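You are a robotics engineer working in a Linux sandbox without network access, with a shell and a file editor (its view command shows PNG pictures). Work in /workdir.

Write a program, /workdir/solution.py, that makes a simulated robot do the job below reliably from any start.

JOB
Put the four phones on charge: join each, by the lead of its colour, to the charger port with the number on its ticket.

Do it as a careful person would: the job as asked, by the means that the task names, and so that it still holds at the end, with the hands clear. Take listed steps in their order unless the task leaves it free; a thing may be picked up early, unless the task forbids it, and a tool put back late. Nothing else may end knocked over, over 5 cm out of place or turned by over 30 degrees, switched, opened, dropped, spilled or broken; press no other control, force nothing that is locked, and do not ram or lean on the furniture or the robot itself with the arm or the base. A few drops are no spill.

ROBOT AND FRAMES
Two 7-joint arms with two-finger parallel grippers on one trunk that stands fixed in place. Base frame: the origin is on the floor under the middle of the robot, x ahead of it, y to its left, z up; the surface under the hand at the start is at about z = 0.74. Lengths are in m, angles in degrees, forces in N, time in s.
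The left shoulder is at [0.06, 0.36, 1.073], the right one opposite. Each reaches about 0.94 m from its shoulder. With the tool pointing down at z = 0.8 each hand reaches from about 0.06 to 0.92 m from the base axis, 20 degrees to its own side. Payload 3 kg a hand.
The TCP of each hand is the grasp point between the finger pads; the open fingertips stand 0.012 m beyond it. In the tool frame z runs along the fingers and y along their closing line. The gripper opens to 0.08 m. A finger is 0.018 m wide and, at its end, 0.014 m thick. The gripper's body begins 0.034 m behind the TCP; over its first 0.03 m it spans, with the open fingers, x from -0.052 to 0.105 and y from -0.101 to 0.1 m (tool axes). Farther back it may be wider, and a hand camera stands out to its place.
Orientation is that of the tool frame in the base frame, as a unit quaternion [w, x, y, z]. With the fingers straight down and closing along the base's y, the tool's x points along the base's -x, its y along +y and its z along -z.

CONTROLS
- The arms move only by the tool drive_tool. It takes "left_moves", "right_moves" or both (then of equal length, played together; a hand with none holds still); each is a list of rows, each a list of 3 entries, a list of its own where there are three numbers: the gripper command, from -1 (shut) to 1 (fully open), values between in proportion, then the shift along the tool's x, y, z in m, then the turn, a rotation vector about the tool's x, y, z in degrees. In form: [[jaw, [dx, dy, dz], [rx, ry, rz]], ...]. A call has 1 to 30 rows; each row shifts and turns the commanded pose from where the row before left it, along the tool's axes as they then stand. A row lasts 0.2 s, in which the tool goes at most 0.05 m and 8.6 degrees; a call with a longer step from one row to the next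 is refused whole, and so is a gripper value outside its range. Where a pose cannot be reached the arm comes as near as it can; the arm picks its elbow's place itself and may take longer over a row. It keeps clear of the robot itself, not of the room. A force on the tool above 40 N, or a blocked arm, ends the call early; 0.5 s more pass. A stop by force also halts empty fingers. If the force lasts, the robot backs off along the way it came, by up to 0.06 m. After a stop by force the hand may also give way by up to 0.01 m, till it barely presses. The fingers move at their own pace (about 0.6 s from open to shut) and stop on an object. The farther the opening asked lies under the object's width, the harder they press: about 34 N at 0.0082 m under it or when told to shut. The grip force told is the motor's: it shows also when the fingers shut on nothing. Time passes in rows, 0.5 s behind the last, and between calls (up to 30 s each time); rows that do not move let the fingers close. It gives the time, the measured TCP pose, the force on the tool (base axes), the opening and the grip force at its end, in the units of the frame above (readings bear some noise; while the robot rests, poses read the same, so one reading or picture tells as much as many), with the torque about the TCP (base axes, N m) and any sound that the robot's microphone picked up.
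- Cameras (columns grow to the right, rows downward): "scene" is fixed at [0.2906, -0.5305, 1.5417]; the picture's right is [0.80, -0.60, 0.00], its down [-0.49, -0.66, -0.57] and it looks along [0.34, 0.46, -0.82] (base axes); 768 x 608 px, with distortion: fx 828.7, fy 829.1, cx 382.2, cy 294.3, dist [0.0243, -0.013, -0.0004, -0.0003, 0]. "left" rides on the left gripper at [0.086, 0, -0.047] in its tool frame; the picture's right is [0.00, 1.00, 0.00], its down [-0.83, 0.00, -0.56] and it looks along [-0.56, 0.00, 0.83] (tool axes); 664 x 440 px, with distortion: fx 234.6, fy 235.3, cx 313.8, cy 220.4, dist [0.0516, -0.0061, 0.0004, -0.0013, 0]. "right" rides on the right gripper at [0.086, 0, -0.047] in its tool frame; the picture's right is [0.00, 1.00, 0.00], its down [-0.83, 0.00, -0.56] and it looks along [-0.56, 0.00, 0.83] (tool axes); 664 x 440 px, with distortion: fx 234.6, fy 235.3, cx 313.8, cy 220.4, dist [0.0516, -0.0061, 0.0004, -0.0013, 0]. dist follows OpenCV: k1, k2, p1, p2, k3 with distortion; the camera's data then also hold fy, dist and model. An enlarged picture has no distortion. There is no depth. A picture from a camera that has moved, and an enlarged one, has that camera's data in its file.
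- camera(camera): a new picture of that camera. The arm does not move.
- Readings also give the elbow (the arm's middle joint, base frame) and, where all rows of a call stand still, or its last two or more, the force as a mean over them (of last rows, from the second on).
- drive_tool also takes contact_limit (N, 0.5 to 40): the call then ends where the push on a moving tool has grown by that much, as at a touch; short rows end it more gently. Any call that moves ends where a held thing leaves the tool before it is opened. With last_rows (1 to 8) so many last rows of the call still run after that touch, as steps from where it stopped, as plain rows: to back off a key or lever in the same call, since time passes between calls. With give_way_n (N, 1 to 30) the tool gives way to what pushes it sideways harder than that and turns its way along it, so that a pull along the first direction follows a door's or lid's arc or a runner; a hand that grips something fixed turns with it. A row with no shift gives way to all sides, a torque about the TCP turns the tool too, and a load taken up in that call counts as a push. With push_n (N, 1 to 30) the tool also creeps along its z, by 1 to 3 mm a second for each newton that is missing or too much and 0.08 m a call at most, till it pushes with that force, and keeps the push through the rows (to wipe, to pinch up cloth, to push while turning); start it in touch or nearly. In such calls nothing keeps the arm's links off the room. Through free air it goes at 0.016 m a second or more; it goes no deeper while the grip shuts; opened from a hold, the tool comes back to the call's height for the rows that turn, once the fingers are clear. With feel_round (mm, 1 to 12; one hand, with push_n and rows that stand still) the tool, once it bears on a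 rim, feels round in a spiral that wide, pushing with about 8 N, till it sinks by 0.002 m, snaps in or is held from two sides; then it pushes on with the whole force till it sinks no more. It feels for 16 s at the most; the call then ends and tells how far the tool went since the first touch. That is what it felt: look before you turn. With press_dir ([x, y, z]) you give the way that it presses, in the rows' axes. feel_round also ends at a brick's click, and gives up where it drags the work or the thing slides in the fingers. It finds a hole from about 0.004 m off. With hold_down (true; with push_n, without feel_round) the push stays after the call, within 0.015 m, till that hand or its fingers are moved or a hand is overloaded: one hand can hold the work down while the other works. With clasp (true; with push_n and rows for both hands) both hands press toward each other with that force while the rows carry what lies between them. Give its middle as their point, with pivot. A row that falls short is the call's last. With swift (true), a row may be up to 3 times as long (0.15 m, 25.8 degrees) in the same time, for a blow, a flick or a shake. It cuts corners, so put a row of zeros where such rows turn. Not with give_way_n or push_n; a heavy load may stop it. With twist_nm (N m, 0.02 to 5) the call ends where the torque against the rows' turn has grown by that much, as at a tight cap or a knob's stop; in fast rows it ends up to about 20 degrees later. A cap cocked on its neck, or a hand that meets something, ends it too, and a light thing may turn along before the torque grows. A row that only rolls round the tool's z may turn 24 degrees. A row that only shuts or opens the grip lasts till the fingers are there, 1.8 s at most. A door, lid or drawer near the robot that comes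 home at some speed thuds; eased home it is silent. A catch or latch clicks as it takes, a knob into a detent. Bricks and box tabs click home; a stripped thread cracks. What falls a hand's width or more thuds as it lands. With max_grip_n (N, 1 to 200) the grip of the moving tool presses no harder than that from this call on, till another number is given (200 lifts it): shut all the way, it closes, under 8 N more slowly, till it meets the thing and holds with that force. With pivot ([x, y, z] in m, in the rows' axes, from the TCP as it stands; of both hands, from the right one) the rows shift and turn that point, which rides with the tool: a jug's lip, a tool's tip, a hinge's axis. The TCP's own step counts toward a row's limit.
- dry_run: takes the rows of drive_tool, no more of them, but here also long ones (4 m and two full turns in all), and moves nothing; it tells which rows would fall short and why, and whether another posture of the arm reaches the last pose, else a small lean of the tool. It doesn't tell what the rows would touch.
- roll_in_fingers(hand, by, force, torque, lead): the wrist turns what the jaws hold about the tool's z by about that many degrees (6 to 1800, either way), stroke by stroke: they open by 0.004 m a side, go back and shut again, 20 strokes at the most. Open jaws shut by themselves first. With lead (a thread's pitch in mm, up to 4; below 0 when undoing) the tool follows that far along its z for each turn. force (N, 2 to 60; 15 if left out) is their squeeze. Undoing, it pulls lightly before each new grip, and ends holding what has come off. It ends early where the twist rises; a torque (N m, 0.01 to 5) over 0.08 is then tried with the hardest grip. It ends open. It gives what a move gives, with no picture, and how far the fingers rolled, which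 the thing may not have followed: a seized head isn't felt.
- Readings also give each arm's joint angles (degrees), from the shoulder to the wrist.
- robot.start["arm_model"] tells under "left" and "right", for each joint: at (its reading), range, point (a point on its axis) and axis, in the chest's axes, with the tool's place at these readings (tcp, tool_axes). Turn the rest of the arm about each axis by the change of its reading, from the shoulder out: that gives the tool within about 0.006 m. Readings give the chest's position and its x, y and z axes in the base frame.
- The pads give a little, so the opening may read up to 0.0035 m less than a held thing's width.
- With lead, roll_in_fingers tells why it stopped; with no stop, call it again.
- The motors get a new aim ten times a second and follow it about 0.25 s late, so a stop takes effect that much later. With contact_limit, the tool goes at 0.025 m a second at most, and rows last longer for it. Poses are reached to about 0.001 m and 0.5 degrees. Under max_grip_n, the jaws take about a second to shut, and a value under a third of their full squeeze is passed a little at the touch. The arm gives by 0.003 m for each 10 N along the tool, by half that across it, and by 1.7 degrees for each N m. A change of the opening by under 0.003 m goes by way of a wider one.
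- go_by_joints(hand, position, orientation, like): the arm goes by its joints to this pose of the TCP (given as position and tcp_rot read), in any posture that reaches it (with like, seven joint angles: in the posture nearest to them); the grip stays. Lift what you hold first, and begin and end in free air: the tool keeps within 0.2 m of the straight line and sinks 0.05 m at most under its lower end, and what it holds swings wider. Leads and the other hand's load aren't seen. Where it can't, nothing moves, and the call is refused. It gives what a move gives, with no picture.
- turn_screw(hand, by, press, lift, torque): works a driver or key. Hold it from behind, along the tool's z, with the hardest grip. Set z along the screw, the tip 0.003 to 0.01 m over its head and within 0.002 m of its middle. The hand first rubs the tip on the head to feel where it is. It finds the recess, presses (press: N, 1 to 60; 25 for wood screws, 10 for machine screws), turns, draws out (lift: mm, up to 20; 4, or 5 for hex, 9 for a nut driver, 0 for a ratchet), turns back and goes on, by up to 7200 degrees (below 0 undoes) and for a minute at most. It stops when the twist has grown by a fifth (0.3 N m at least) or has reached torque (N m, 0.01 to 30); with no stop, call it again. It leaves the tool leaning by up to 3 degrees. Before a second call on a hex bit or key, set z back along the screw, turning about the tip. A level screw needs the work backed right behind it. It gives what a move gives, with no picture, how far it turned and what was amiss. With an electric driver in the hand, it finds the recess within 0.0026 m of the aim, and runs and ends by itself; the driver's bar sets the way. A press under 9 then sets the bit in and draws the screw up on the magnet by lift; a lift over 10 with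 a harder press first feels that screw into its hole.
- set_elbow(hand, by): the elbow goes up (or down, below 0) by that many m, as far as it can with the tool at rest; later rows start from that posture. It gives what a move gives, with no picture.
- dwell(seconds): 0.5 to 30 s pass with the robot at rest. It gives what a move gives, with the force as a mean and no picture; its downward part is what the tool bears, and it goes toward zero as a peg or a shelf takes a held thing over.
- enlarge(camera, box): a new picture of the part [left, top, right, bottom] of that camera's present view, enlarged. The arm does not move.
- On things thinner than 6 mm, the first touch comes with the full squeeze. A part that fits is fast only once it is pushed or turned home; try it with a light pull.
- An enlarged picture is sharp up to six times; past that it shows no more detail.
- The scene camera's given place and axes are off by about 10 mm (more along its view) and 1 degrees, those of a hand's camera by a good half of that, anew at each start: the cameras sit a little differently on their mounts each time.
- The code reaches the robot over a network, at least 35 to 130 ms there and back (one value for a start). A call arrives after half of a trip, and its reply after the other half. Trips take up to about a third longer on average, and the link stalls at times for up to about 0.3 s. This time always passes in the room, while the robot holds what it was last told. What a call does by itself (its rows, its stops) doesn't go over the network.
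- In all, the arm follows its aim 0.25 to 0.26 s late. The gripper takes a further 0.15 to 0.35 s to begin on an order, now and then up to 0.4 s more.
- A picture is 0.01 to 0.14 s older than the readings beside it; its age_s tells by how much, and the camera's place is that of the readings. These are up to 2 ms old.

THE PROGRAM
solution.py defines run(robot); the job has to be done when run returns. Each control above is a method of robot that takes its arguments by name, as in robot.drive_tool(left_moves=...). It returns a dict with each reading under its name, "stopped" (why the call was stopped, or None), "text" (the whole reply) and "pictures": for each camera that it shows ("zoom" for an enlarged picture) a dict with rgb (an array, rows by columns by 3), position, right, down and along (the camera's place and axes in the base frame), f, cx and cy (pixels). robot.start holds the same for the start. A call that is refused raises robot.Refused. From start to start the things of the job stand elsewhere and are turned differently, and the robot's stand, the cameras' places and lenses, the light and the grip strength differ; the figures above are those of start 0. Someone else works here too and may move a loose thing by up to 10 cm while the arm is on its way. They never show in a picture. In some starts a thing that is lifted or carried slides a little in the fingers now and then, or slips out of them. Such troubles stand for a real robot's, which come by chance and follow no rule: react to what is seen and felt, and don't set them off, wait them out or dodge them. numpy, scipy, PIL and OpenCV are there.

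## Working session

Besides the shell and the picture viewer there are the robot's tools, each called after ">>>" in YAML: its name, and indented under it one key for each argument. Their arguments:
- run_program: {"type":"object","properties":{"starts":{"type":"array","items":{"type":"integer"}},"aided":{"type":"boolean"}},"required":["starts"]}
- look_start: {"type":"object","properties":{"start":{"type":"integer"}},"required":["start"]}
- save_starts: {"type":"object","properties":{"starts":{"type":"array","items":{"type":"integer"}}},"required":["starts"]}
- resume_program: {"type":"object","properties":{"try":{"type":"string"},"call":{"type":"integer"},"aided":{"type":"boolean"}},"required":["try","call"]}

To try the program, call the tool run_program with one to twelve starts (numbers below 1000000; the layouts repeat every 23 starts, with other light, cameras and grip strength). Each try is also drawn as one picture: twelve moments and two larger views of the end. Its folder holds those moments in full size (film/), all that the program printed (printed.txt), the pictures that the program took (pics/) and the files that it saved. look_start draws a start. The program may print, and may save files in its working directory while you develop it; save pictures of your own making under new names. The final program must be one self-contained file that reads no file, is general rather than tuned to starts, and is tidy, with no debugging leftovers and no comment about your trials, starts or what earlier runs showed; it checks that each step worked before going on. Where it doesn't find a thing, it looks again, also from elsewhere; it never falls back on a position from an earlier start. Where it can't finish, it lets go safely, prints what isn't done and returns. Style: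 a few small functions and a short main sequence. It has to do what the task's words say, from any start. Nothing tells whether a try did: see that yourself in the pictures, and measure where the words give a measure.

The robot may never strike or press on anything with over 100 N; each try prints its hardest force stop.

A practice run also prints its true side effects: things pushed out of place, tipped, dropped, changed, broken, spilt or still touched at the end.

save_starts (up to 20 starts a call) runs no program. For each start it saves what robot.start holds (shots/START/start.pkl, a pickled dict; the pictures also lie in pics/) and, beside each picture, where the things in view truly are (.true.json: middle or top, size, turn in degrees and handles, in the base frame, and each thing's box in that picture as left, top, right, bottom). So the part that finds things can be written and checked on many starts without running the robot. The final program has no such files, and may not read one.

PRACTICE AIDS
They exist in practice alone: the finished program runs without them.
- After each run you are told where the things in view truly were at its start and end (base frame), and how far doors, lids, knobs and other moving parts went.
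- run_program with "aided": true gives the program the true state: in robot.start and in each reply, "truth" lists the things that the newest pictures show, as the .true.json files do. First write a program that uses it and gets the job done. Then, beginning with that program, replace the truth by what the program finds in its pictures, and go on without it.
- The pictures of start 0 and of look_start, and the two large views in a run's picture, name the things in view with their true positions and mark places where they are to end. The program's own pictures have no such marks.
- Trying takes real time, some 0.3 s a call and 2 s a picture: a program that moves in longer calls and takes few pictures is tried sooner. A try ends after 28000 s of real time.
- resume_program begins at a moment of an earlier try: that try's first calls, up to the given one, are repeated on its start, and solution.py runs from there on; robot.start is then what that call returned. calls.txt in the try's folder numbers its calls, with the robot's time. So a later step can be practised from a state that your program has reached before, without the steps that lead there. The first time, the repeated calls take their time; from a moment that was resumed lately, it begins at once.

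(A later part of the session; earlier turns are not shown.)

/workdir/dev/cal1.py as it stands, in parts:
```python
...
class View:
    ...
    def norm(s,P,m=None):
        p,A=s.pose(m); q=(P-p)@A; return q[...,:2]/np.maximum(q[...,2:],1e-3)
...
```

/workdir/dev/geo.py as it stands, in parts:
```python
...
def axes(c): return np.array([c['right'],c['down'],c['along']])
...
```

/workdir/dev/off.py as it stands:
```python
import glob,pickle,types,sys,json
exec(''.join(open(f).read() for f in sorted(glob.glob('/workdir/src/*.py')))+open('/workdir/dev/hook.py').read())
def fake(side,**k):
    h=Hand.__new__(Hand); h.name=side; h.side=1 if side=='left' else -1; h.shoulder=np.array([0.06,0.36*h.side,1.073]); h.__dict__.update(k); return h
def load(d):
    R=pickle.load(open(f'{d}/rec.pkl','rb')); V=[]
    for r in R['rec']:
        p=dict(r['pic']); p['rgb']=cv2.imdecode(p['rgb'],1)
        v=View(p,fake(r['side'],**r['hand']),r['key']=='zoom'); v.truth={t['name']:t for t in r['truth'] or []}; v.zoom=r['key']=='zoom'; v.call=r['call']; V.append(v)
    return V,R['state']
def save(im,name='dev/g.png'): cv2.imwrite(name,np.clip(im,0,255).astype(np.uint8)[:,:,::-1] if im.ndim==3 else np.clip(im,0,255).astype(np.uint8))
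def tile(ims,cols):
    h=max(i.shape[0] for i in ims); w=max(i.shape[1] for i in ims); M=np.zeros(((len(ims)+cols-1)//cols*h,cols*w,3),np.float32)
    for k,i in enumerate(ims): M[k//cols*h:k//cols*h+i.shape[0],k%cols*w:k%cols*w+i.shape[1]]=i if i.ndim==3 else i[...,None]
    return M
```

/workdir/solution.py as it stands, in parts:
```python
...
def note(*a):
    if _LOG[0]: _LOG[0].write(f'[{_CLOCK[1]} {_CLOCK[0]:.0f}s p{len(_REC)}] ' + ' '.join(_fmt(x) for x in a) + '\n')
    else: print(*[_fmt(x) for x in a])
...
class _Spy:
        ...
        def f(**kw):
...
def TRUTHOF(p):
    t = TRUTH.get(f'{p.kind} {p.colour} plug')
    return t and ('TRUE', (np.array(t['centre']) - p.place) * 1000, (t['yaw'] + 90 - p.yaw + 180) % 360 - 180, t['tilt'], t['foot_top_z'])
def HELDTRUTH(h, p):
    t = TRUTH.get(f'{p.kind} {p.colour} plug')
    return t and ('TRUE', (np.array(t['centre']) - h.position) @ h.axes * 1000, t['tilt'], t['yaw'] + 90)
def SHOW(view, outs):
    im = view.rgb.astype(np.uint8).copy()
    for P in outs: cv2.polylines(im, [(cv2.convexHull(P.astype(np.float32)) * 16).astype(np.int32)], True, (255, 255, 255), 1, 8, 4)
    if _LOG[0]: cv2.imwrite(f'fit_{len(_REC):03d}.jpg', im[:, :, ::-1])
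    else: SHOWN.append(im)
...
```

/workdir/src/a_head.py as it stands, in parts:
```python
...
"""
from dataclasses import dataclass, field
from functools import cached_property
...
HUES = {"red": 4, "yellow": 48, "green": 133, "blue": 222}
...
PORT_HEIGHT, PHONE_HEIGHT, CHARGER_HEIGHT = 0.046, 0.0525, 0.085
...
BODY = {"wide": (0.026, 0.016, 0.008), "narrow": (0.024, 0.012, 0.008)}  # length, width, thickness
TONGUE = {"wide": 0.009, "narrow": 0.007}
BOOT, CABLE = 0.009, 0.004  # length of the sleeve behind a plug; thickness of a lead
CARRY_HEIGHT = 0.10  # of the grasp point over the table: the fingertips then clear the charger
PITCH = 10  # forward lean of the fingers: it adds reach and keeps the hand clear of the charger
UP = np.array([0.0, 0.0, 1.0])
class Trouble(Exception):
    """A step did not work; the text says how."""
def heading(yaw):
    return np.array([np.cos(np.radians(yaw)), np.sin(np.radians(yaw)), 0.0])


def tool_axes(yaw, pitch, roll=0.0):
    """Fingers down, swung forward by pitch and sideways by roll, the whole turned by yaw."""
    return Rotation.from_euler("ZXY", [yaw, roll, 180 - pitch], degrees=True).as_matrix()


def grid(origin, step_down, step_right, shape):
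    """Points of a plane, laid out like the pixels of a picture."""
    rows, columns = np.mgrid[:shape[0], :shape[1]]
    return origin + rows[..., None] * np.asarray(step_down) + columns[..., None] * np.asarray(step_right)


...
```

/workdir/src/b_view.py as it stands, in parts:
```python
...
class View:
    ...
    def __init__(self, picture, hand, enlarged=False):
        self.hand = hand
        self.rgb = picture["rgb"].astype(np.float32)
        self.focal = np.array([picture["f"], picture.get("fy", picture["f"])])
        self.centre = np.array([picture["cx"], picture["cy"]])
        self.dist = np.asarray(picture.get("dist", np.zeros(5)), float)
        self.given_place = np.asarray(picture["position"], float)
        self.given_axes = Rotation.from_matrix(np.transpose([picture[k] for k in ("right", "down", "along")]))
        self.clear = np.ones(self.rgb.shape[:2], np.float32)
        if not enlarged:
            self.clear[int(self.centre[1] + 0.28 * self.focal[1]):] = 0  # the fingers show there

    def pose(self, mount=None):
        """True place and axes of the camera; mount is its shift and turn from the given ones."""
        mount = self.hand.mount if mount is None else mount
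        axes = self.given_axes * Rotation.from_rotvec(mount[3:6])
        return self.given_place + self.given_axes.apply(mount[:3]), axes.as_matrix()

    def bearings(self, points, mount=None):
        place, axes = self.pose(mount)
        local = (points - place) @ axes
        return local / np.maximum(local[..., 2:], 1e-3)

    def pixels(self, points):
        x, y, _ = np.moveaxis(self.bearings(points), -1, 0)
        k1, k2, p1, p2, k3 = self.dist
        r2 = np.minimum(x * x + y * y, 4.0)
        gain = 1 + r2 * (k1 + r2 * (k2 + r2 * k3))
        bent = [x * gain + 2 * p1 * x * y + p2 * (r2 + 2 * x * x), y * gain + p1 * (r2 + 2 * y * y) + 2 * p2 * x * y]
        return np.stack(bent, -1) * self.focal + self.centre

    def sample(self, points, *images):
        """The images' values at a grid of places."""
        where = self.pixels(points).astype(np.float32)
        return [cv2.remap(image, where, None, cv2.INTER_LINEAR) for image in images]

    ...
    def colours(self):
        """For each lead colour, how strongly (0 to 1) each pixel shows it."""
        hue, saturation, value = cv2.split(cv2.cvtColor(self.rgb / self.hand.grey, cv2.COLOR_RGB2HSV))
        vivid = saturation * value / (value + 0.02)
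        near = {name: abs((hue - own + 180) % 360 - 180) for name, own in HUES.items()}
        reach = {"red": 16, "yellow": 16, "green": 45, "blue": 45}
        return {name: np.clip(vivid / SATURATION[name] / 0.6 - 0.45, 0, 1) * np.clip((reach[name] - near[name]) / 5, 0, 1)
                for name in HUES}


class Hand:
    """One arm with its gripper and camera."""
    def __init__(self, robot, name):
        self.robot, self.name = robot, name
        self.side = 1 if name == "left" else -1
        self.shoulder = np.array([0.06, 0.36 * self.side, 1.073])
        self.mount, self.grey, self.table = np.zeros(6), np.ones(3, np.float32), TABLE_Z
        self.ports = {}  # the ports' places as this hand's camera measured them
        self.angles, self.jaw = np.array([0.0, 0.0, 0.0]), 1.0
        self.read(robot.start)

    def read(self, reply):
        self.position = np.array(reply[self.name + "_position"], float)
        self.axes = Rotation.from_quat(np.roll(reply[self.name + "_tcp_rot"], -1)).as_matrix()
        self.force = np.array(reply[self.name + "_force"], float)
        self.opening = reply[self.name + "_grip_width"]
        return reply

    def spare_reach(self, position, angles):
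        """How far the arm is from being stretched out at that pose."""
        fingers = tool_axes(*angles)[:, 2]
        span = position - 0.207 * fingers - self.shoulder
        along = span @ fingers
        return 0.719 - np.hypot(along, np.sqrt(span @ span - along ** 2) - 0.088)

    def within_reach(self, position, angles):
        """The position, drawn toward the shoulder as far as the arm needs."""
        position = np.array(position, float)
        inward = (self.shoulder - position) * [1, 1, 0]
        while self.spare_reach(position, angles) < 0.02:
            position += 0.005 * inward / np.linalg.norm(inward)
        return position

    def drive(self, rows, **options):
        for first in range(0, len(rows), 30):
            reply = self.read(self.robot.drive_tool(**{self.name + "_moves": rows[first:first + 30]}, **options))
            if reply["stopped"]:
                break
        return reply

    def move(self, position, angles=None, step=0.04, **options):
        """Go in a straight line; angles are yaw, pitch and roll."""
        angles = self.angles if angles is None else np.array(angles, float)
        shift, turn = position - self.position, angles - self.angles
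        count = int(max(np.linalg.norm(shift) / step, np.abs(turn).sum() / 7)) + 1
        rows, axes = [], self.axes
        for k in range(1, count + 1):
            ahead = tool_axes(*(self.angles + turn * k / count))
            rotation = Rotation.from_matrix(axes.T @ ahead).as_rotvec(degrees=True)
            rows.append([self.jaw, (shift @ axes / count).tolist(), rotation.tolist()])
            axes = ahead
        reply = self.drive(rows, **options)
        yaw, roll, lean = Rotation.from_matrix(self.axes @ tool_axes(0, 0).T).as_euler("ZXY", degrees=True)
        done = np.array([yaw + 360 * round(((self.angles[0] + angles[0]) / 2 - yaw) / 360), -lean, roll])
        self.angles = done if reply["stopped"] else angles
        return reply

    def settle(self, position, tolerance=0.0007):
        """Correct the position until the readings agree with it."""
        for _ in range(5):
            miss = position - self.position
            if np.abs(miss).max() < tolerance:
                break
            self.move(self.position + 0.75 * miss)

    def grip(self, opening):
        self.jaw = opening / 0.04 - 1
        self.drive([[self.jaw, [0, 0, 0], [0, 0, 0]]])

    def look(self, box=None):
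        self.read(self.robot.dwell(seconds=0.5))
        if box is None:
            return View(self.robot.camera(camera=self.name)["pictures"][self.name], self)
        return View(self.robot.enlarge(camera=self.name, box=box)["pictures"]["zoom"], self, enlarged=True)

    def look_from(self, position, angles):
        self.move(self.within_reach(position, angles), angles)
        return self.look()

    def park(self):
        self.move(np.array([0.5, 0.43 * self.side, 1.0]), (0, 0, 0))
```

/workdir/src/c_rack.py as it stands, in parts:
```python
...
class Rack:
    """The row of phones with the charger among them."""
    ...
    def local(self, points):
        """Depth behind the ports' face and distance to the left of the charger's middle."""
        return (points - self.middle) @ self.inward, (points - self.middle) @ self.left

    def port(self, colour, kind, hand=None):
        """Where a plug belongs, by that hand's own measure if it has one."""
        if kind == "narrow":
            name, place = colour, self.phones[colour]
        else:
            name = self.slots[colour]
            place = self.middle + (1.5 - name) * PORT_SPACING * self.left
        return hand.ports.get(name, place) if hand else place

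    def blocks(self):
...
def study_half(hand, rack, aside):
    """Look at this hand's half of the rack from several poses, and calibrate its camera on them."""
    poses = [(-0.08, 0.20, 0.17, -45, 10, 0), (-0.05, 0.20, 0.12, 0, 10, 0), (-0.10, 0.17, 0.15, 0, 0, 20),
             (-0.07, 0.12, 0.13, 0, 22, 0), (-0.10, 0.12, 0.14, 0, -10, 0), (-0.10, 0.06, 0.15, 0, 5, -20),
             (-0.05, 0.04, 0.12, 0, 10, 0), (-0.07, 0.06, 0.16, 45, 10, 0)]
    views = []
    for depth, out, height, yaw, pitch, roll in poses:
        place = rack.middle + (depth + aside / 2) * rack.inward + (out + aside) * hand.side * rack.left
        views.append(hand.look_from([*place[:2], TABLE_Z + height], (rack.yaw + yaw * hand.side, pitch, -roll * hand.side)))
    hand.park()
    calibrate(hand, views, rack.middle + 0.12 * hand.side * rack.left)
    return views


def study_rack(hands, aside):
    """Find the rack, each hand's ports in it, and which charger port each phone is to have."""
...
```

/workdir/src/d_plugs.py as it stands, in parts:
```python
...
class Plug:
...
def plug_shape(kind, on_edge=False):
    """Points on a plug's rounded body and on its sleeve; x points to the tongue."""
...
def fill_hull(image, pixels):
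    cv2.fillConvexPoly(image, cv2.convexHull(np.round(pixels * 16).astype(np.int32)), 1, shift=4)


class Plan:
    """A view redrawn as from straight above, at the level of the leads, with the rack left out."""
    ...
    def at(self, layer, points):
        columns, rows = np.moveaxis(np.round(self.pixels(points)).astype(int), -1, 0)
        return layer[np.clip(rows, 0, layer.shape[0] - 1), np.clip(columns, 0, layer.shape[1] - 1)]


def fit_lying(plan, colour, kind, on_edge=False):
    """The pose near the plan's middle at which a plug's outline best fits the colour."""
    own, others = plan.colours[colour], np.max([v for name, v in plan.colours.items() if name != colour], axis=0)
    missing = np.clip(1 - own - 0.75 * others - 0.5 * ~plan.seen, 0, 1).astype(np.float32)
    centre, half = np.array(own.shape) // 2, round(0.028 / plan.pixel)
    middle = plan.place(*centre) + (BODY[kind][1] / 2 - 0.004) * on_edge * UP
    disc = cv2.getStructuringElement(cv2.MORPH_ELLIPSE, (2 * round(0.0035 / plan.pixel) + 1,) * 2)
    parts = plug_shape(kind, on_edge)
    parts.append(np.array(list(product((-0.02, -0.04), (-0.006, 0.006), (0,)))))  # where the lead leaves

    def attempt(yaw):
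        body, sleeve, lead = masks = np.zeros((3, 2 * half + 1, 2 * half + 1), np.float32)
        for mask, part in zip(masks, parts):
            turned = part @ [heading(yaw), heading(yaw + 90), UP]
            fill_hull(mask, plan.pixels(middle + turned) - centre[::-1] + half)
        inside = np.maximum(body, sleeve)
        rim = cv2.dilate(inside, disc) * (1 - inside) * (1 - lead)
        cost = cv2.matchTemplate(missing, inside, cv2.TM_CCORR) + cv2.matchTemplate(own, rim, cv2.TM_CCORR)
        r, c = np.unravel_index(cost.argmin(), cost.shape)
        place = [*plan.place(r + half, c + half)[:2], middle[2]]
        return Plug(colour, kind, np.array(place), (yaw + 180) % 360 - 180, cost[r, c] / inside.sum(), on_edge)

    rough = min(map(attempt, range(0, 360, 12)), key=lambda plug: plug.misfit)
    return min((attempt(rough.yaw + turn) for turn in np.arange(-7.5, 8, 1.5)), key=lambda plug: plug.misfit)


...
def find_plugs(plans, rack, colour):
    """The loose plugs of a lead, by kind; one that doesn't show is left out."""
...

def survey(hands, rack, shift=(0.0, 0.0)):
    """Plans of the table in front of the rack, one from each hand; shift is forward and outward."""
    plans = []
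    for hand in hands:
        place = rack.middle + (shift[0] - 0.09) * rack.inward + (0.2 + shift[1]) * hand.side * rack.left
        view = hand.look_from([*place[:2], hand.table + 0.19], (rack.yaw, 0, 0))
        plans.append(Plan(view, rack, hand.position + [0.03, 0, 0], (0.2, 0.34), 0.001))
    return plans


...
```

View /workdir/dev/g2.png

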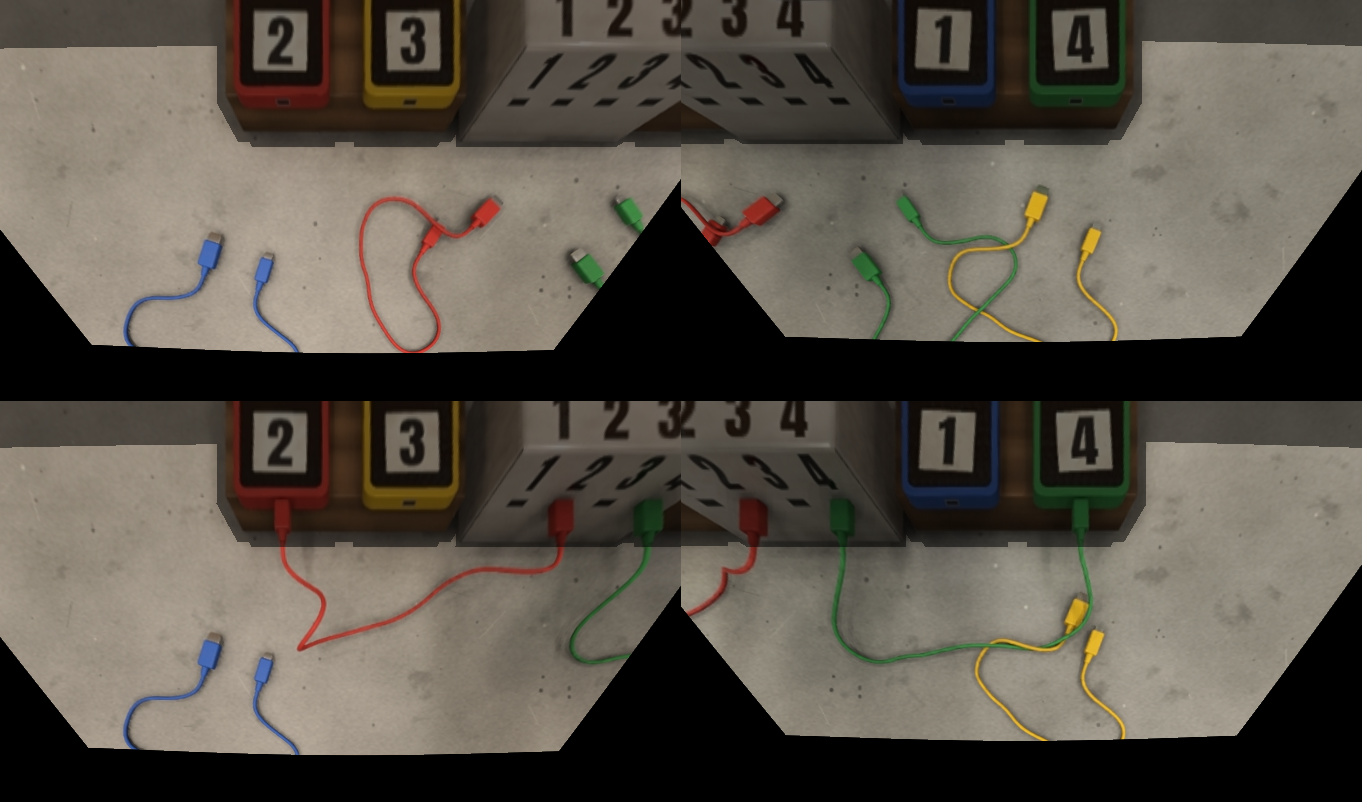

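```bash
cd /workdir && cp -r src src_v1 && python - <<'E'
import re
# ---- head
s=open('src/a_head.py').read()
s=s.replace('''BOOT, CABLE = 0.009, 0.004  # length of the sleeve behind a plug; thickness of a lead
''','''SLEEVE = 0.009  # length of the sleeve behind a plug's body
SPAN = 0.30  # how far apart a lead's plugs may be laid with the lead still slack
''')
s=s.replace('''def tool_axes(''','''def turned(points, yaw):
    return points @ np.array([heading(yaw), heading(yaw + 90), UP])


def wrapped(angle):
    return (angle + 180) % 360 - 180


def box_points(xs, ys, zs, step=0.01):
    ranges = [np.linspace(low, high, int(np.ceil((high - low) / step)) + 1) for low, high in (xs, ys, zs)]
    return np.stack(np.meshgrid(*ranges), -1).reshape(-1, 3)


def tool_axes(''')
s=s.replace('''from dataclasses import''','''from collections import Counter
from dataclasses import''')
open('src/a_head.py','w').write(s)

# ---- view
s=open('src/b_view.py').read()
s=s.replace('''        self.hand = hand
        self.rgb''','''        self.hand, self.tool_place, self.tool_axes = hand, hand.position, hand.axes
        self.rgb''')
s=s.replace('''    def bearings(self''','''    def from_tool(self, points):
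        return self.tool_place + points @ self.tool_axes.T

    def bearings(self''')
s=s.replace('''abs((hue - own + 180) % 360 - 180)''','abs(wrapped(hue - own))')
s=s.replace('''        self.ports = {}  # the ports' places as this hand's camera measured them
''','''        self.ports = {}  # the ports' places as this hand's camera measured them
        self.grip_box = None  # the part of the camera's picture that shows what the fingers hold
''')
a=s.index("    def move(self"); b=s.index("    def settle(")
s=s[:a]+'''    def move(self, position, angles=None, step=0.04, **options):
        """Go in a straight line; angles are yaw, pitch and roll."""
        yaw, roll, lean = Rotation.from_matrix(self.axes @ tool_axes(0, 0).T).as_euler("ZXY", degrees=True)
        start = np.array([self.angles[0] + wrapped(yaw - self.angles[0]), -lean, roll])
        self.angles = self.angles if angles is None else np.array(angles, float)
        shift, turn = position - self.position, self.angles - start
        count = int(max(np.linalg.norm(shift) / step, np.abs(turn).sum() / 7)) + 1
        poses = [tool_axes(*(start + turn * k / count)) for k in range(count + 1)]
        turns = [Rotation.from_matrix(a.T @ b).as_rotvec(degrees=True) for a, b in zip(poses, poses[1:])]
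        reply = self.drive([[self.jaw, (shift @ a / count).tolist(), t.tolist()] for a, t in zip(poses, turns)], **options)
        if not options and (reply["stopped"] or np.linalg.norm(position - self.position) > 0.02):
            self.angles = np.array([start[0], *self.angles[1:]])
            self.angles[0] += wrapped(np.degrees(np.arctan2(*self.axes[1::-1, 1])) - 90 - start[0])
            raise Trouble(f"the {self.name} arm did not get where it was sent: {reply['stopped']}")
        return reply

'''+s[b:]
s=s.replace('''    def park(self):
        self.move(np.array([0.5, 0.43 * self.side, 1.0]), (0, 0, 0))''','''    def rise(self, step=0.04):
        if self.position[2] < self.table + CARRY_HEIGHT - 0.005:
            self.move(np.array([*self.position[:2], self.table + CARRY_HEIGHT]), step=step)

    def park(self):
        self.rise()
        self.move(np.array([0.5, 0.43 * self.side, 1.0]), (0, 0, 0))''')
open('src/b_view.py','w').write(s)

# ---- rack
s=open('src/c_rack.py').read()
s=s.replace('''        return hand.ports.get(name, place) if hand else place
''','''        return hand.ports.get(name, np.array([*place[:2], hand.table + PORT_HEIGHT])) if hand else place
''')
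s=s.replace('''rack.middle + 0.12 * hand.side * rack.left)
    return views''','''rack.middle + 0.12 * hand.side * rack.left)
    column, row = views[0].pixels(views[0].from_tool(np.array([-0.002, 0, 0.009]))).astype(int).tolist()
    hand.grip_box = [column - 66, row - 44, column + 66, row + 44]
    return views''')
open('src/c_rack.py','w').write(s)

# ---- plugs
s=open('src/d_plugs.py').read()
s=s.replace('BOOT','SLEEVE')
s=s.replace('''            turned = part @ [heading(yaw), heading(yaw + 90), UP]
            fill_hull(mask, plan.pixels(middle + turned) - centre[::-1] + half)''','''            fill_hull(mask, plan.pixels(middle + turned(part, yaw)) - centre[::-1] + half)''')
s=s.replace('(yaw + 180) % 360 - 180','wrapped(yaw)')
s=s.replace('''    def pixels(self, points):
        """Column and row''','''    def others(self, colour):
        return np.max([layer for name, layer in self.colours.items() if name != colour], axis=0)

    def pixels(self, points):
        """Column and row''')
s=s.replace('''plan.colours[colour], np.max([v for name, v in plan.colours.items() if name != colour], axis=0)''','plan.colours[colour], plan.others(colour)')
a=s.index("def survey(")
s=s[:a]+'''def survey(hands, rack, shift):
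    """Plans of the table in front of the rack, one from each hand; shift is forward and outward."""
    plans = []
    for hand in hands:
        place = rack.middle + (shift[0] - 0.1) * rack.inward + (0.2 + shift[1]) * hand.side * rack.left
        view = hand.look_from([*place[:2], hand.table + 0.19], (rack.yaw, -3, 0))
        plans.append(Plan(view, rack, hand.position + [0.03, 0, 0], (0.2, 0.34), 0.001))
    return plans


def nearest_plan(plans, place):
    return min(plans, key=lambda plan: np.linalg.norm(plan.eye - place))


def shows_seated(plans, rack, colour, kind):
    """Whether the plug shows in its port; another lead may cross it."""
    port = rack.port(colour, kind)
    view = nearest_plan(plans, port).view
    top = box_points((-BODY[kind][0], -0.01), (-0.003, 0.003), (0.003, 0.003), 0.002)
    points = rack.port(colour, kind, view.hand) + turned(top, rack.yaw)
    shown = dict(zip(HUES, np.mean(view.sample(points[None], *view.colours.values()), axis=(1, 2))))
    note("seen seated", colour, kind, shown[colour], sum(shown.values())) if shown[colour] < 0.8 else None
    return shown[colour] > 0.3 and sum(shown.values()) > 0.7


def look_closely(hand, rack, plug):
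    """See a plug from above; gives its exact pose, or None, and a plan of what lies round it."""
    angles = (rack.yaw, -10, 0)
    for _ in range(3):
        above = plug.place + [-0.012, 0, 0.155] - tool_axes(*angles) @ [0.086, 0, -0.047]
        view = hand.look_from(above, angles)
        patch = Plan(view, rack, plug.place, (0.045, 0.045), 0.0005)
        fits = [fit_lying(patch, plug.colour, kind, on_edge) for kind, on_edge in product(BODY, (False, True))
                if (plug.colour, kind) not in rack.seated]
        seen = min(fits, key=lambda fit: fit.misfit + 0.06 * fit.on_edge)
        note("close", seen, [round(float(f.misfit), 2) for f in fits], TRUTHOF(seen))
        if seen.misfit > 0.5 or np.linalg.norm(seen.place - plug.place) < 0.014:
            break
        plug = seen
    return seen if seen.misfit <= 0.5 else None, Plan(view, rack, plug.place, (0.15, 0.15), 0.0007)


def way_along(plan, colour, place):
    """For each pixel of a lead, the way to it along the lead from the place; it may pass under others."""
    own = (plan.colours[colour] > 0.4).astype(np.uint8)
    beside = cv2.dilate(own, np.ones((round(0.014 / plan.pixel),) * 2))
    passable = cv2.dilate(own | beside & (plan.clutter > 0.3), np.ones((3, 3)))
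    reached, way = np.zeros_like(own), np.zeros(own.shape)
    cv2.circle(reached, plan.pixels(place).astype(int).tolist(), round(0.008 / plan.pixel), 1, -1)
    for k in range(round(0.3 / plan.pixel)):
        reached = cv2.dilate(reached, cv2.getStructuringElement(k % 2, (3, 3))) & passable
        way += reached == 0
    return np.where(reached, 0.008 + way * plan.pixel, np.inf)


def see_hold(view, plug, hold):
    """How a plug sits in the fingers, from its near and far edges in an enlarged view, or None.

    A hold is the x and z of the body's middle in the tool's frame, and the pitch that sets it level.
    """
    half = 0.37 * BODY[plug.kind][1]
    points = grid(np.array([hold[0] - 0.04, -half, hold[1]]), [0.0001, 0, 0], [0, half / 10, 0], (800, 21))
    own, rgb = view.sample(view.from_tool(points), cv2.GaussianBlur(view.colours[plug.colour], (0, 0), 1.0), view.rgb)
    cover = (own > 0.15).mean(1)
    runs = np.flatnonzero(np.diff(np.concatenate([[0], cover > 0.9, [0]]))).reshape(-1, 2)
    if not len(runs):
        return None
    first, near = runs[np.diff(runs).argmax()]
    faded = np.flatnonzero(cover[:first + 1] < 0.5).max(initial=0)  # the top may mirror the room before it ends
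    profile = np.log(np.median(rgb, axis=1) + 20)
    sharpness = np.linalg.norm(profile[6:] - profile[:-6], axis=1)
    far = 3 + np.argmax(sharpness * np.exp(-((np.arange(len(sharpness)) + 13 - faded) / 50) ** 2))
    eye, body = (view.pose()[0] - view.tool_place) @ view.tool_axes, plug_shape(plug.kind)[0]

    def slopes(places):
        return np.arctan2(places[:, 0] - eye[0], places[:, 2] - eye[2])

    def misfit(x):
        outline = slopes([x[0], 0, x[1]] + body @ tool_axes(0, x[2]))
        gaps = [outline.min(), outline.max()] - slopes(points[[far, near - 1], 10])
        return np.append(gaps / 0.002, (x - hold) / [0.0017, 0.003, 10])

    fit = least_squares(misfit, hold, x_scale=[0.001, 0.001, 3])
    SHOW(view, [view.pixels(view.from_tool([fit.x[0], 0, fit.x[1]] + body @ tool_axes(0, fit.x[2])))])
    note("hold", fit.x * [1000, 1000, 1], "from", hold * [1000, 1000, 1], 2 * fit.cost, HELDTRUTH(view.hand, plug))
    return fit.x if fit.cost < 6 else None


'''
open('src/d_plugs.py','w').write(s)
E
cat > src/e_act.py <<'E'
# ---------------------------------------------------------------- choosing a grasp

@dataclass
class Grasp:
    cost: float
    position: np.ndarray
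    angles: tuple
    width: float  # of what the fingers take
    opening: float  # of the jaws on the way down
    yaw: float  # the way from the fingers to the plug's tongue
    ahead: float  # how far that way the plug's middle is
    draw: np.ndarray  # shift along the table that frees the plug before it is lifted
    hold: np.ndarray = None  # how the plug will sit in the fingers, if it can go into its port that way


HAND_BODY = np.vstack([box_points((-0.021, 0.021), (-0.101, 0.101), (-0.045, -0.036)),
                       box_points((-0.053, -0.03), (-0.02, 0.02), (-0.06, -0.052)),
                       box_points((0.076, 0.108), (-0.014, 0.014), (-0.06, -0.04))])
CLEAN = 20  # a grasp that costs less is free of other leads and fit for plugging in


def hand_is_clear(hand, rack, position, angles, opening, margin=0.003):
    """Whether the arm reaches the pose, with hand and fingers clear of the table and the rack."""
    fingers = [box_points((-0.009, 0.009), (-opening / 2 - out, opening / 2 + out), (z, z))
               for out, z in ((0.014, 0.012), (0.017, -0.01), (0.026, -0.03))]
    points = position + np.vstack([HAND_BODY, *fingers]) @ tool_axes(*angles).T
    below = rack.height(points, margin)
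    return (hand.spare_reach(position, angles) > 0.012
            and np.all(points[:, 2] - hand.table >= np.where(below > 0, below + 0.002, -0.001)))


def wrist_yaw(hand, position, yaw):
    """That direction as the angle to which the wrist can turn, or None."""
    x, y, _ = position - hand.shoulder
    inward = -hand.side * (yaw - np.degrees(np.arctan2(y, x)))
    turn = (inward + 105) % 360 - 105
    return yaw - hand.side * (turn - inward) if turn < 190 else None


def area(plan, layer, spot, yaw, xs, ys):
    """Square millimetres of a layer within a rectangle about the spot, and within its mirror image."""
    points = box_points(xs, ys, (0, 0), 0.001)
    points = turned(np.vstack([points, points * [1, -1, 1]]), yaw) + [*spot[:2], plan.origin[2]]
    return np.sum(plan.at(layer, points) > 0.5)


def clutter_cost(plan, others, spot, yaw, inner, opening):
    """What it costs that leads lie under the fingers, or that other leads lie between them."""
    under = area(plan, plan.clutter, spot, yaw, (-0.01, 0.01), (inner, opening / 2 + 0.015))
    between = area(plan, others, spot, yaw, (-0.01, 0.01), (0, inner))
    unseen = area(plan, ~plan.seen, spot, yaw, (-0.01, 0.01), (inner, opening / 2 + 0.015))
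    return 2 * max(0, under + between - 3) + unseen / 40


def fingertips_down(hand, spot, angles, gap):
    """The grasp point's place at which the fingertips stand at spot, gap above the table."""
    lowest = 0.009 * abs(np.sin(np.radians(angles[1])))
    return np.array([*spot[:2], hand.table + gap + lowest]) - 0.012 * tool_axes(*angles)[:, 2]


def seated_pose(hand, rack, plug, hold):
    """The hand's position and angles when the plug, held like that, is in its port."""
    angles = (rack.yaw, hold[2], 0)
    middle = rack.port(*plug.name, hand) - BODY[plug.kind][0] / 2 * rack.inward
    return middle - tool_axes(*angles) @ [hold[0], 0, hold[1]], angles


def can_insert(hand, rack, plug, hold):
    return (-5 < hold[2] < 32
            and hand_is_clear(hand, rack, *seated_pose(hand, rack, plug, hold), BODY[plug.kind][1], margin=0.0005))


def body_grasps(hand, rack, plug, plan):
    """Ways to take a plug by its body."""
    width, others = BODY[plug.kind][2 if plug.on_edge else 1], plan.others(plug.colour)
    crossed = area(plan, others, plug.place, plug.yaw, (0, 0.024), (0, width / 2)) > 8
    for turn, pitch, back in product((0, 12, -12, 24, -24, 180, 165, 195), (PITCH, 17, 3), (0.003, 0, 0.006, 0.01)):
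        spot = plug.place - back * heading(plug.yaw)
        yaw = wrist_yaw(hand, spot, plug.yaw + turn)
        if yaw is None:
            continue
        angles, skew = (yaw, pitch, 0), abs(np.sin(np.radians(turn)))
        position, opening = fingertips_down(hand, spot, angles, 0.0008), width + 0.007 + 0.03 * skew
        if hand_is_clear(hand, rack, position, angles, opening):
            x, _, z = (plug.place - position) @ tool_axes(*angles)
            hold = np.array([x, z, pitch])
            fit = abs(turn) < 90 and not plug.on_edge and can_insert(hand, rack, plug, hold)
            cost = (clutter_cost(plan, others, spot, yaw, width / 2 + 0.002 + 0.014 * skew, opening)
                    + 30 * skew + 25 * (not fit) + abs(pitch - PITCH) / 3 + 800 * abs(back - 0.003) + 8 * crossed)
            yield Grasp(cost, position, angles, width, opening, yaw - 180 * (abs(turn) > 90), back,
                        -0.035 * crossed * heading(plug.yaw), hold if fit else None)


def lead_grasps(hand, rack, plug, plan):
    """Ways to take the lead behind a plug that is covered or out of the fingers' reach."""
    own, others, way = plan.colours[plug.colour], plan.others(plug.colour), way_along(plan, plug.colour, plug.place)
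    depth = cv2.distanceTransform((own > 0.5).astype(np.uint8), cv2.DIST_L2, 3)
    ridge = (depth > 0) & (depth >= cv2.dilate(depth, np.ones((3, 3)))) & (way > 0.017) & (way < 0.25)
    lines = np.linspace(-0.009, 0.009, 13)[:, None, None] * [heading(yaw) for yaw in range(0, 360, 6)]
    for _, (row, column) in dict(zip(np.round(way[ridge] / 0.003), np.argwhere(ridge))).items():
        spot, ahead = plan.place(row, column), way[row, column]
        nearer = plan.at(way, spot + lines[-3]) < plan.at(way, spot + lines[2])
        along = 6.0 * np.argmax(plan.at(cv2.blur(own, (3, 3)), spot + lines).sum(0) + 0.1 * nearer)
        away = spot - plug.place
        draw = away * min(0.11, 0.045 + ahead - np.linalg.norm(away)) / np.linalg.norm(away) * [1, 1, 0]
        for turn, pitch in product((0, 180), (PITCH, 0, 20)):
            yaw = wrist_yaw(hand, spot, along + turn)
            position = fingertips_down(hand, spot, (yaw or 0, pitch, 0), 0.0003)
            if yaw is not None and hand_is_clear(hand, rack, position, (yaw, pitch, 0), 0.015):
                cost = 28 + 150 * ahead + turn / 30 + clutter_cost(plan, others, spot, yaw, 0.005, 0.015)
                yield Grasp(cost, position, (yaw, pitch, 0), 0.004, 0.015, yaw - turn, ahead, draw)
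                break


def cheapest(grasps):
    return min(grasps, key=lambda grasp: grasp.cost, default=None)


# ---------------------------------------------------------------- handling plugs

def pick_up(hand, rack, grasp):
    """Lower the open fingers, shut them if they came down freely, and lift what they hold."""
    hand.jaw = grasp.opening / 0.04 - 1
    hand.move(np.array([*grasp.position[:2], hand.table + CARRY_HEIGHT]), grasp.angles)
    for height, tolerance in ((0.02, 0.0015), (0.004, 0.0008)):
        hand.move(grasp.position + height * UP, step=0.02)
        hand.settle(grasp.position + height * UP, tolerance)
    free = hand.force
    hand.move(grasp.position)
    note("down", (hand.position - grasp.position) * 1000, hand.force, free)
    if hand.force[2] > 3 and hand.position[2] > grasp.position[2] + 0.0015:
        raise Trouble("the fingers came down on something")
    hand.grip(0)
    note("gripped", hand.opening, hand.force)
    if not max(0.001, grasp.width - 0.0035) < hand.opening < grasp.width + 0.0045:
        hand.grip(grasp.opening)
        raise Trouble("the fingers shut on something other than expected")
    drawn = hand.position + grasp.draw + 0.006 * UP
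    if grasp.draw.any() and hand_is_clear(hand, rack, drawn, grasp.angles, grasp.width):
        hand.move(drawn, step=0.012)
    hand.rise(step=0.015)


def carry(hand, rack, position, angles):
    """Take what is held to a place in front of the rack, going round the rack's ends."""
    held, too_near = hand.opening, rack.local(hand.position)[0] + 0.07
    if too_near > 0.01 and np.linalg.norm(position - hand.position) > 0.1:
        hand.move(hand.position - too_near * rack.inward, step=0.02)
    hand.move(position, angles, step=0.02)
    if hand.opening < max(0.001, held - 0.003):
        raise Trouble("the plug slipped out of the fingers")


def measure_hold(hand, rack, plug, hold):
    """How the plug sits in the fingers, seen against the table in front of its port; None if it doesn't show."""
    angles, port = (rack.yaw, -18, 0), rack.port(*plug.name)
    for aside in (0, 0.025, -0.025):
        place = port - 0.11 * rack.inward + aside * rack.left + 0.035 * UP
        carry(hand, rack, hand.within_reach(place, angles), angles)
        seen = see_hold(hand.look(hand.grip_box), plug, hold)
        if seen is not None:
            return seen
    return None


def push_home(hand, rack, plug, hold, aim):
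    """Line the plug up with its port, aim to the left and up from there, and push; whether it snapped in."""
    home, angles = seated_pose(hand, rack, plug, hold)
    ready = home - (TONGUE[plug.kind] + 0.005) * rack.inward + aim[0] * rack.left + aim[1] * UP
    above = ready + 0.035 * UP - 0.003 * rack.inward
    carry(hand, rack, above, angles)
    hand.settle(above, 0.002)
    hand.move(ready, step=0.015)
    hand.settle(ready, 0.0006)
    before = hand.position - home
    reply = hand.move(hand.position + (TONGUE[plug.kind] + 0.014) * rack.inward, step=0.002, contact_limit=18)
    note("push", before * 1000, (hand.position - home) * 1000, "snap" in reply["text"], hand.force)
    if "snap" in reply["text"]:
        return True
    hand.move(ready, step=0.005)
    hand.move(above, step=0.015)
    return False


def let_go(hand):
    hand.grip(min(0.08, hand.opening + 0.007))
    hand.rise(step=0.012)


def insert(hand, rack, plug, hold):
    """Put the held plug into its port; whether that worked. If not, it is still held."""
    for aim in ((0, 0.0007), (0, 0.002), (0, -0.001), (0.0017, 0.0007), (-0.0017, 0.0007)):
        hold = measure_hold(hand, rack, plug, hold)
        if hold is None or not can_insert(hand, rack, plug, hold):
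            return False
        if push_home(hand, rack, plug, hold, aim):
            rack.seated.add(plug.name)
            let_go(hand)
            return True
    return False


def free_spot(hands, rack, plans, plug, partner):
    """A bare place for a plug, tongue toward the rack, that all these hands can get at."""
    rooms = {plan: cv2.distanceTransform(((plan.clutter < 0.5) & plan.seen).astype(np.uint8), cv2.DIST_L2, 3) * plan.pixel
             for plan in plans}
    outline = turned(box_points((-0.022, 0.014), (-0.018, 0.018), (0, 0), 0.006), rack.yaw)

    def cost(spot):
        plan = nearest_plan(plans, spot)
        room = plan.at(rooms[plan], spot + outline).min()
        way = np.linalg.norm(spot - plug.place) + np.linalg.norm(spot - rack.port(*plug.name))
        stretch = max(0.0, np.linalg.norm(spot - partner) - SPAN)
        return -min(room, 0.015) + 0.02 * way + 0.5 * stretch + 0.03 * abs(rack.local(spot)[0] + 0.1)

    corner = np.array([*rack.middle[:2], hands[0].table + 0.004])
    angles = (rack.yaw, PITCH, 0)
    for spot in sorted(corner + turned(box_points((-0.17, -0.07), (-0.36, 0.36), (0, 0)), rack.yaw), key=cost):
        if all(hand.spare_reach(spot + 0.01 * UP, angles) > 0.04 for hand in hands):
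            return spot
    raise Trouble("there is no room to lay the plug down")


def lay_down(hand, rack, spot, grasp):
    """Lay the held plug at spot, turned toward the rack as far as the wrist allows."""
    turn = grasp.angles[0] - grasp.yaw
    for yaw in sorted(rack.yaw + np.arange(-180, 180, 15), key=lambda yaw: abs(yaw - rack.yaw)):
        fingers = spot - grasp.ahead * heading(yaw)
        angles = (wrist_yaw(hand, fingers, yaw + turn), grasp.angles[1], 0)
        if angles[0] is not None:
            position = fingertips_down(hand, fingers, angles, 0.002)
            if hand_is_clear(hand, rack, position, angles, grasp.opening):
                trail = min(0.04, grasp.ahead) * heading(yaw)
                carry(hand, rack, np.array([*(position + trail)[:2], hand.table + CARRY_HEIGHT]), angles)
                return set_down(hand, position)
    raise Trouble("the hand has no room to lay the plug down")


def set_down(hand, position):
    hand.move(position + 0.008 * UP, step=0.015)
    hand.move(position, step=0.002, contact_limit=6)
    let_go(hand)


def come_free(hand, rack):
    """After a trouble: set down whatever the hand holds, in front of the rack, and lift the hand."""
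    if hand.jaw == -1 and hand.opening > 0.001:
        depth, left = rack.local(hand.position)
        spot = rack.middle + np.clip(depth, -0.17, -0.11) * rack.inward + left * rack.left
        position = fingertips_down(hand, spot, hand.angles, 0.002)
        hand.move(np.array([*position[:2], hand.position[2] + 0.005]), step=0.015)
        set_down(hand, position)
    elif hand.jaw == -1:
        let_go(hand)
    hand.rise()


E
cat > src/z_main.py <<'E'
# ---------------------------------------------------------------- the job

def reach_at(hand, place, yaw):
    return hand.spare_reach(place + 0.01 * UP, (yaw, PITCH, 0))


def hands_for(hands, rack, plug):
    """The hand that is to pick a plug up, and the one that is to plug it in."""
    to_port = {hand: reach_at(hand, rack.port(*plug.name) - 0.018 * rack.inward, rack.yaw) for hand in hands}
    to_plug = {hand: reach_at(hand, plug.place, plug.yaw) for hand in hands}
    best = max(hands, key=lambda hand: min(to_port[hand], to_plug[hand]))
    if min(to_port[best], to_plug[best]) > 0.018:
        return best, best
    return max(hands, key=to_plug.get), max(hands, key=to_port.get)


def next_plug(hands, rack, plans, plugs):
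    """Of a lead's loose plugs, the wide one, unless only the narrow one lies free."""
    def is_blocked(plug):
        plan = nearest_plan(plans, plug.place)
        return clutter_cost(plan, plan.others(plug.colour), plug.place - 0.003 * heading(plug.yaw), plug.yaw,
                            BODY[plug.kind][1] / 2 + 0.003, BODY[plug.kind][1] + 0.004) > 2 * CLEAN

    return min(plugs.values(), key=lambda plug: (is_blocked(plug), plug.kind != "wide"))


def lost_end(plans, rack, colour):
    """A stand-in for a plug that doesn't show: the far end of what shows of its lead."""
    kind = next(kind for kind in BODY if (colour, kind) not in rack.seated)
    start = rack.port(colour, "wide" if kind == "narrow" else "narrow")
    places = [plan.place(*pixel) for plan in plans for pixel in np.argwhere(plan.colours[colour] > 0.8)[::5]]
    if not places:
        raise Trouble(f"the {colour} lead is not to be seen")
    return Plug(colour, kind, max(places, key=lambda place: np.linalg.norm(place - start)), rack.yaw)


def work_on(hands, rack, plans, colour, setbacks):
    """Bring one of a lead's plugs a step on: into its port, or to where it can be taken better."""
    plugs = find_plugs(plans, rack, colour)
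    note("== survey", colour, setbacks, [(p.kind, p.place, p.yaw, round(float(p.misfit), 2)) for p in plugs.values()])
    if not plugs and setbacks < 2:
        raise Trouble(f"no loose {colour} plug is to be seen")
    sought = next_plug(hands, rack, plans, plugs) if plugs else lost_end(plans, rack, colour)
    hand, taker = hands_for(hands, rack, sought)
    hands[hand is hands[0]].park()
    plug, plan = look_closely(hand, rack, sought)
    if plug is None and setbacks < 2:
        raise Trouble(f"the {sought.kind} {colour} plug is not where it was")
    grasps = list(body_grasps(hand, rack, plug, plan)) if plug else []
    plug = plug or sought
    if setbacks or all(grasp.cost > CLEAN for grasp in grasps):
        grasps += [*lead_grasps(hand, rack, plug, plan), *lead_grasps(hand, rack, plug, nearest_plan(plans, plug.place))]
    if not grasps:
        raise Trouble(f"the fingers can't get at the {plug.kind} {colour} plug")
    chance = np.random.default_rng(setbacks)  # the more setbacks, the more another grasp gets its turn
    grasp = min(grasps, key=lambda grasp: grasp.cost + 8 * max(0, setbacks - 1) * chance.random())
    note("grasp", hand.name, grasp)
    pick_up(hand, rack, grasp)
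    if grasp.hold is None or abs(hand.opening - grasp.width + 0.0007) > 0.0015 or not insert(hand, rack, plug, grasp.hold):
        other = "wide" if plug.kind == "narrow" else "narrow"
        partner = rack.port(colour, other) if (colour, other) in rack.seated else plugs.get(other, plug).place
        spot = free_spot([hand, hands_for(hands, rack, plug)[1]], rack, plans, plug, partner)
        note("lay", spot)
        lay_down(hand, rack, spot, grasp)


def connect_leads(robot, hands, rack):
    """Work on the leads until a fresh look shows all plugs in their ports, or nothing helps any more."""
    order, setbacks = sorted(HUES, key=lambda colour: rack.slots[colour] * 0 + ["red", "green", "yellow", "blue"].index(colour)), Counter()
    shifts, colour = [(0, 0), (-0.04, 0.05), (0.03, -0.08), (-0.08, -0.03), (0.02, 0.12)], None
    for _ in range(60):
        try:
            plans = survey(hands, rack, shifts[max(0, setbacks[colour] - 1) % len(shifts)])
            rack.seated = {name for name in rack.seated if shows_seated(plans, rack, *name)}
            todo = [colour for colour in order if any((colour, kind) not in rack.seated for kind in BODY)]
            colour = min(todo, key=lambda colour: setbacks[colour] // 5, default=None)
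            if colour is None or setbacks[colour] >= 15:
                return
            done = len(rack.seated)
            work_on(hands, rack, plans, colour, setbacks[colour])
            setbacks[colour] = 0 if len(rack.seated) > done else setbacks[colour] + 1
        except (Trouble, robot.Refused) as trouble:
            note("TROUBLE", trouble)
            setbacks[colour] += 1
            for hand in hands:
                come_free(hand, rack)


def run(robot):
    hands = [Hand(robot, "left"), Hand(robot, "right")]
    rack = study_rack(hands, 0)
    _STATE["rack"] = dict(rack.__dict__); _STATE["ports"] = [h.ports for h in hands]
    connect_leads(robot, hands, rack)
    note("END", len(rack.seated), set(product(HUES, BODY)) - rack.seated)
    for hand in hands:
        hand.park()
E
cat mk.sh; sh mk.sh; python -m pyflakes solution.py 2>&1 | head
cat > dev/t5.py <<'E'
exec(open('dev/off.py').read())
import time
V,S=load('runs/011_start0')
rack=Rack(**S['rack']); rack.seated={(c,k) for c in ('red','green') for k in BODY}
for v in V: v.hand.ports=S['ports'][v.hand.name=='right']
plans=[Plan(v,rack,v.hand.position+[0.03,0,0],(0.2,0.34),0.001) for v in (V[45],V[46])]
hands=[V[45].hand,V[46].hand]
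print({(c,k):shows_seated(plans,rack,c,k) for c in HUES for k in BODY})
t=time.time(); plugs=find_plugs(plans,rack,'yellow'); print(plugs,time.time()-t)
print(next_plug(hands,rack,plans,plugs))
for p in plugs.values():
    h=hands_for(hands,rack,p); print([x.name for x in h])
    pl=Plan(V[47],rack,p.place,(0.15,0.15),0.0007)
    t=time.time(); print(cheapest(body_grasps(h[0],rack,p,pl)),time.time()-t)
    for q in (pl,plans[1]):
        t=time.time(); print(cheapest(lead_grasps(h[0],rack,p,q)),time.time()-t)
t=time.time(); print(free_spot(hands,rack,plans,p,p.place),time.time()-t)
E
python dev/t5.py
```

```text
cat src/*.py dev/hook.py > solution.py; python3 -c "import ast;ast.parse(open('solution.py').read())"
python3.13: No module named pyflakes
seen seated yellow wide 0 0
seen seated yellow narrow 0.05018 0.05018
seen seated blue wide 0 0
seen seated blue narrow 0 0.00331
{('red', 'wide'): np.True_, ('red', 'narrow'): np.True_, ('yellow', 'wide'): np.False_, ('yellow', 'narrow'): np.False_, ('green', 'wide'): np.True_, ('green', 'narrow'): np.True_, ('blue', 'wide'): np.False_, ('blue', 'narrow'): np.False_}
{'wide': Plug(colour='yellow', kind='wide', place=array([ 0.6863, -0.2932,  0.7432]), yaw=np.float64(-24.0), misfit=np.float32(0.16140556), on_edge=False), 'narrow': Plug(colour='yellow', kind='narrow', place=array([ 0.6573, -0.3112,  0.7432]), yaw=np.float64(-21.0), misfit=np.float32(0.15355977), on_edge=False)} 0.6045849323272705
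Plug(colour='yellow', kind='narrow', place=array([ 0.6573, -0.3112,  0.7432]), yaw=np.float64(-21.0), misfit=np.float32(0.15355977), on_edge=False)
['right', 'right']
Grasp(cost=np.float64(190.602099292274), position=array([ 0.6842, -0.2932,  0.7534]), angles=(np.float64(-8.881784197001252e-16), 10, 0), width=0.016, opening=np.float64(0.035202099292274004), yaw=np.float64(-8.881784197001252e-16), ahead=0, draw=array([-0.032 ,  0.0142, -0.    ]), hold=array([-0.0003,  0.0104, 10.    ])) 0.3378105163574219
Grasp(cost=np.float64(252.195), position=array([ 0.667 , -0.2852,  0.7529]), angles=(np.float64(-30.0), 10, 0), width=0.004, opening=0.015, yaw=np.float64(-30.0), ahead=np.float64(0.0178), draw=array([-0.0408,  0.0163,  0.    ]), hold=None) 0.10900282859802246
Grasp(cost=np.float64(45.4), position=array([ 0.6343, -0.1948,  0.7529]), angles=(np.float64(-12.0), 10, 0), width=0.004, opening=0.015, yaw=np.float64(-12.0), ahead=np.float64(0.11599999999999999), draw=array([-0.0232,  0.0454,  0.    ]), hold=None) 0.3699052333831787
['right', 'left']
Grasp(cost=np.float64(33.07068405786611), position=array([ 0.6445, -0.3071,  0.7541]), angles=(np.float64(-8.999999999999996), 17, 0), width=0.012, opening=np.float64(0.02523735072453278), yaw=np.float64(-8.999999999999996), ahead=0.01, draw=array([-0.,  0., -0.]), hold=array([-0.0095,  0.0143, 17.    ])) 0.31395721435546875
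None 0.10869956016540527
Grasp(cost=np.float64(31.15), position=array([ 0.6333, -0.3026,  0.7529]), angles=(np.float64(-18.0), 10, 0), width=0.004, opening=0.015, yaw=np.float64(-18.0), ahead=np.float64(0.021), draw=array([-0.04  ,  0.0146,  0.    ]), hold=None) 0.21493172645568848
[ 0.6596 -0.0303  0.7448] 0.1393747329711914
```

```bash
cd /workdir && python - <<'E'
s=open('src/b_view.py').read()
a=s.index("    def move(self"); b=s.index("    def settle(")
s=s[:a]+'''    def measured_angles(self, near_yaw):
        yaw, roll, lean = Rotation.from_matrix(self.axes @ tool_axes(0, 0).T).as_euler("ZXY", degrees=True)
        return np.array([near_yaw + wrapped(yaw - near_yaw), -lean, roll])

    def move(self, position, angles=None, step=0.04, **options):
        """Go in a straight line; angles are yaw, pitch and roll. With options, a stop is the caller's affair."""
        start = self.measured_angles(self.angles[0])
        self.angles = self.angles if angles is None else np.array(angles, float)
        shift, turn = position - self.position, self.angles - start
        count = int(max(np.linalg.norm(shift) / step, np.abs(turn).sum() / 7)) + 1
        poses = [tool_axes(*(start + turn * k / count)) for k in range(count + 1)]
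        turns = [Rotation.from_matrix(a.T @ b).as_rotvec(degrees=True) for a, b in zip(poses, poses[1:])]
        reply = self.drive([[self.jaw, (shift @ a / count).tolist(), t.tolist()] for a, t in zip(poses, turns)], **options)
        if not options and (reply["stopped"] or np.linalg.norm(position - self.position) > 0.02):
            self.angles = self.measured_angles(start[0] + turn[0] / 2)
            raise Trouble(f"the {self.name} arm did not get where it was sent ({reply['stopped']})")
        return reply

'''+s[b:]
open('src/b_view.py','w').write(s)
s=open('src/z_main.py').read()
s=s.replace('''def connect_leads(''','''def lead_order(plans, rack):
    """The colours, those first whose leads lie nearest to where they belong."""
    def way(colour):
        middle = (rack.port(colour, "wide") + rack.port(colour, "narrow")) / 2
        places = places_of(plans, colour)
        return np.linalg.norm(np.median(places, axis=0) - middle) if places else np.inf

    return sorted(HUES, key=way)


def connect_leads(''')
s=s.replace('''    places = [plan.place(*pixel) for plan in plans for pixel in np.argwhere(plan.colours[colour] > 0.8)[::5]]
''','''    places = places_of(plans, colour)
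''')
s=s.replace('''def lost_end(''','''def places_of(plans, colour):
    return [plan.place(*pixel) for plan in plans for pixel in np.argwhere(plan.colours[colour] > 0.8)[::5]]


def lost_end(''')
a=s.index("    order, setbacks ="); b=s.index("    shifts, colour")
s=s[:a]+"    order, setbacks = None, Counter()\n"+s[b:]
s=s.replace('''            todo = [colour''','''            order = order or lead_order(plans, rack)
            todo = [colour''')
open('src/z_main.py','w').write(s)
E
sh mk.sh; cat > lg.sh <<'E'
#!/bin/sh
# usage: lg.sh rundir pattern
sed -E 's/array//g; s/np.float(32|64)//g; s/np.(True|False)_/\1/g; s/([0-9]\.[0-9]{3})[0-9]+/\1/g; s/[a-z_]+=//g; s/[()]//g; s/ +/ /g; s/, /,/g' $1/log.txt | grep -E "${2:-.}" | cut -c1-${3:-220}
E
chmod +x lg.sh
```

```text
(no output)
```

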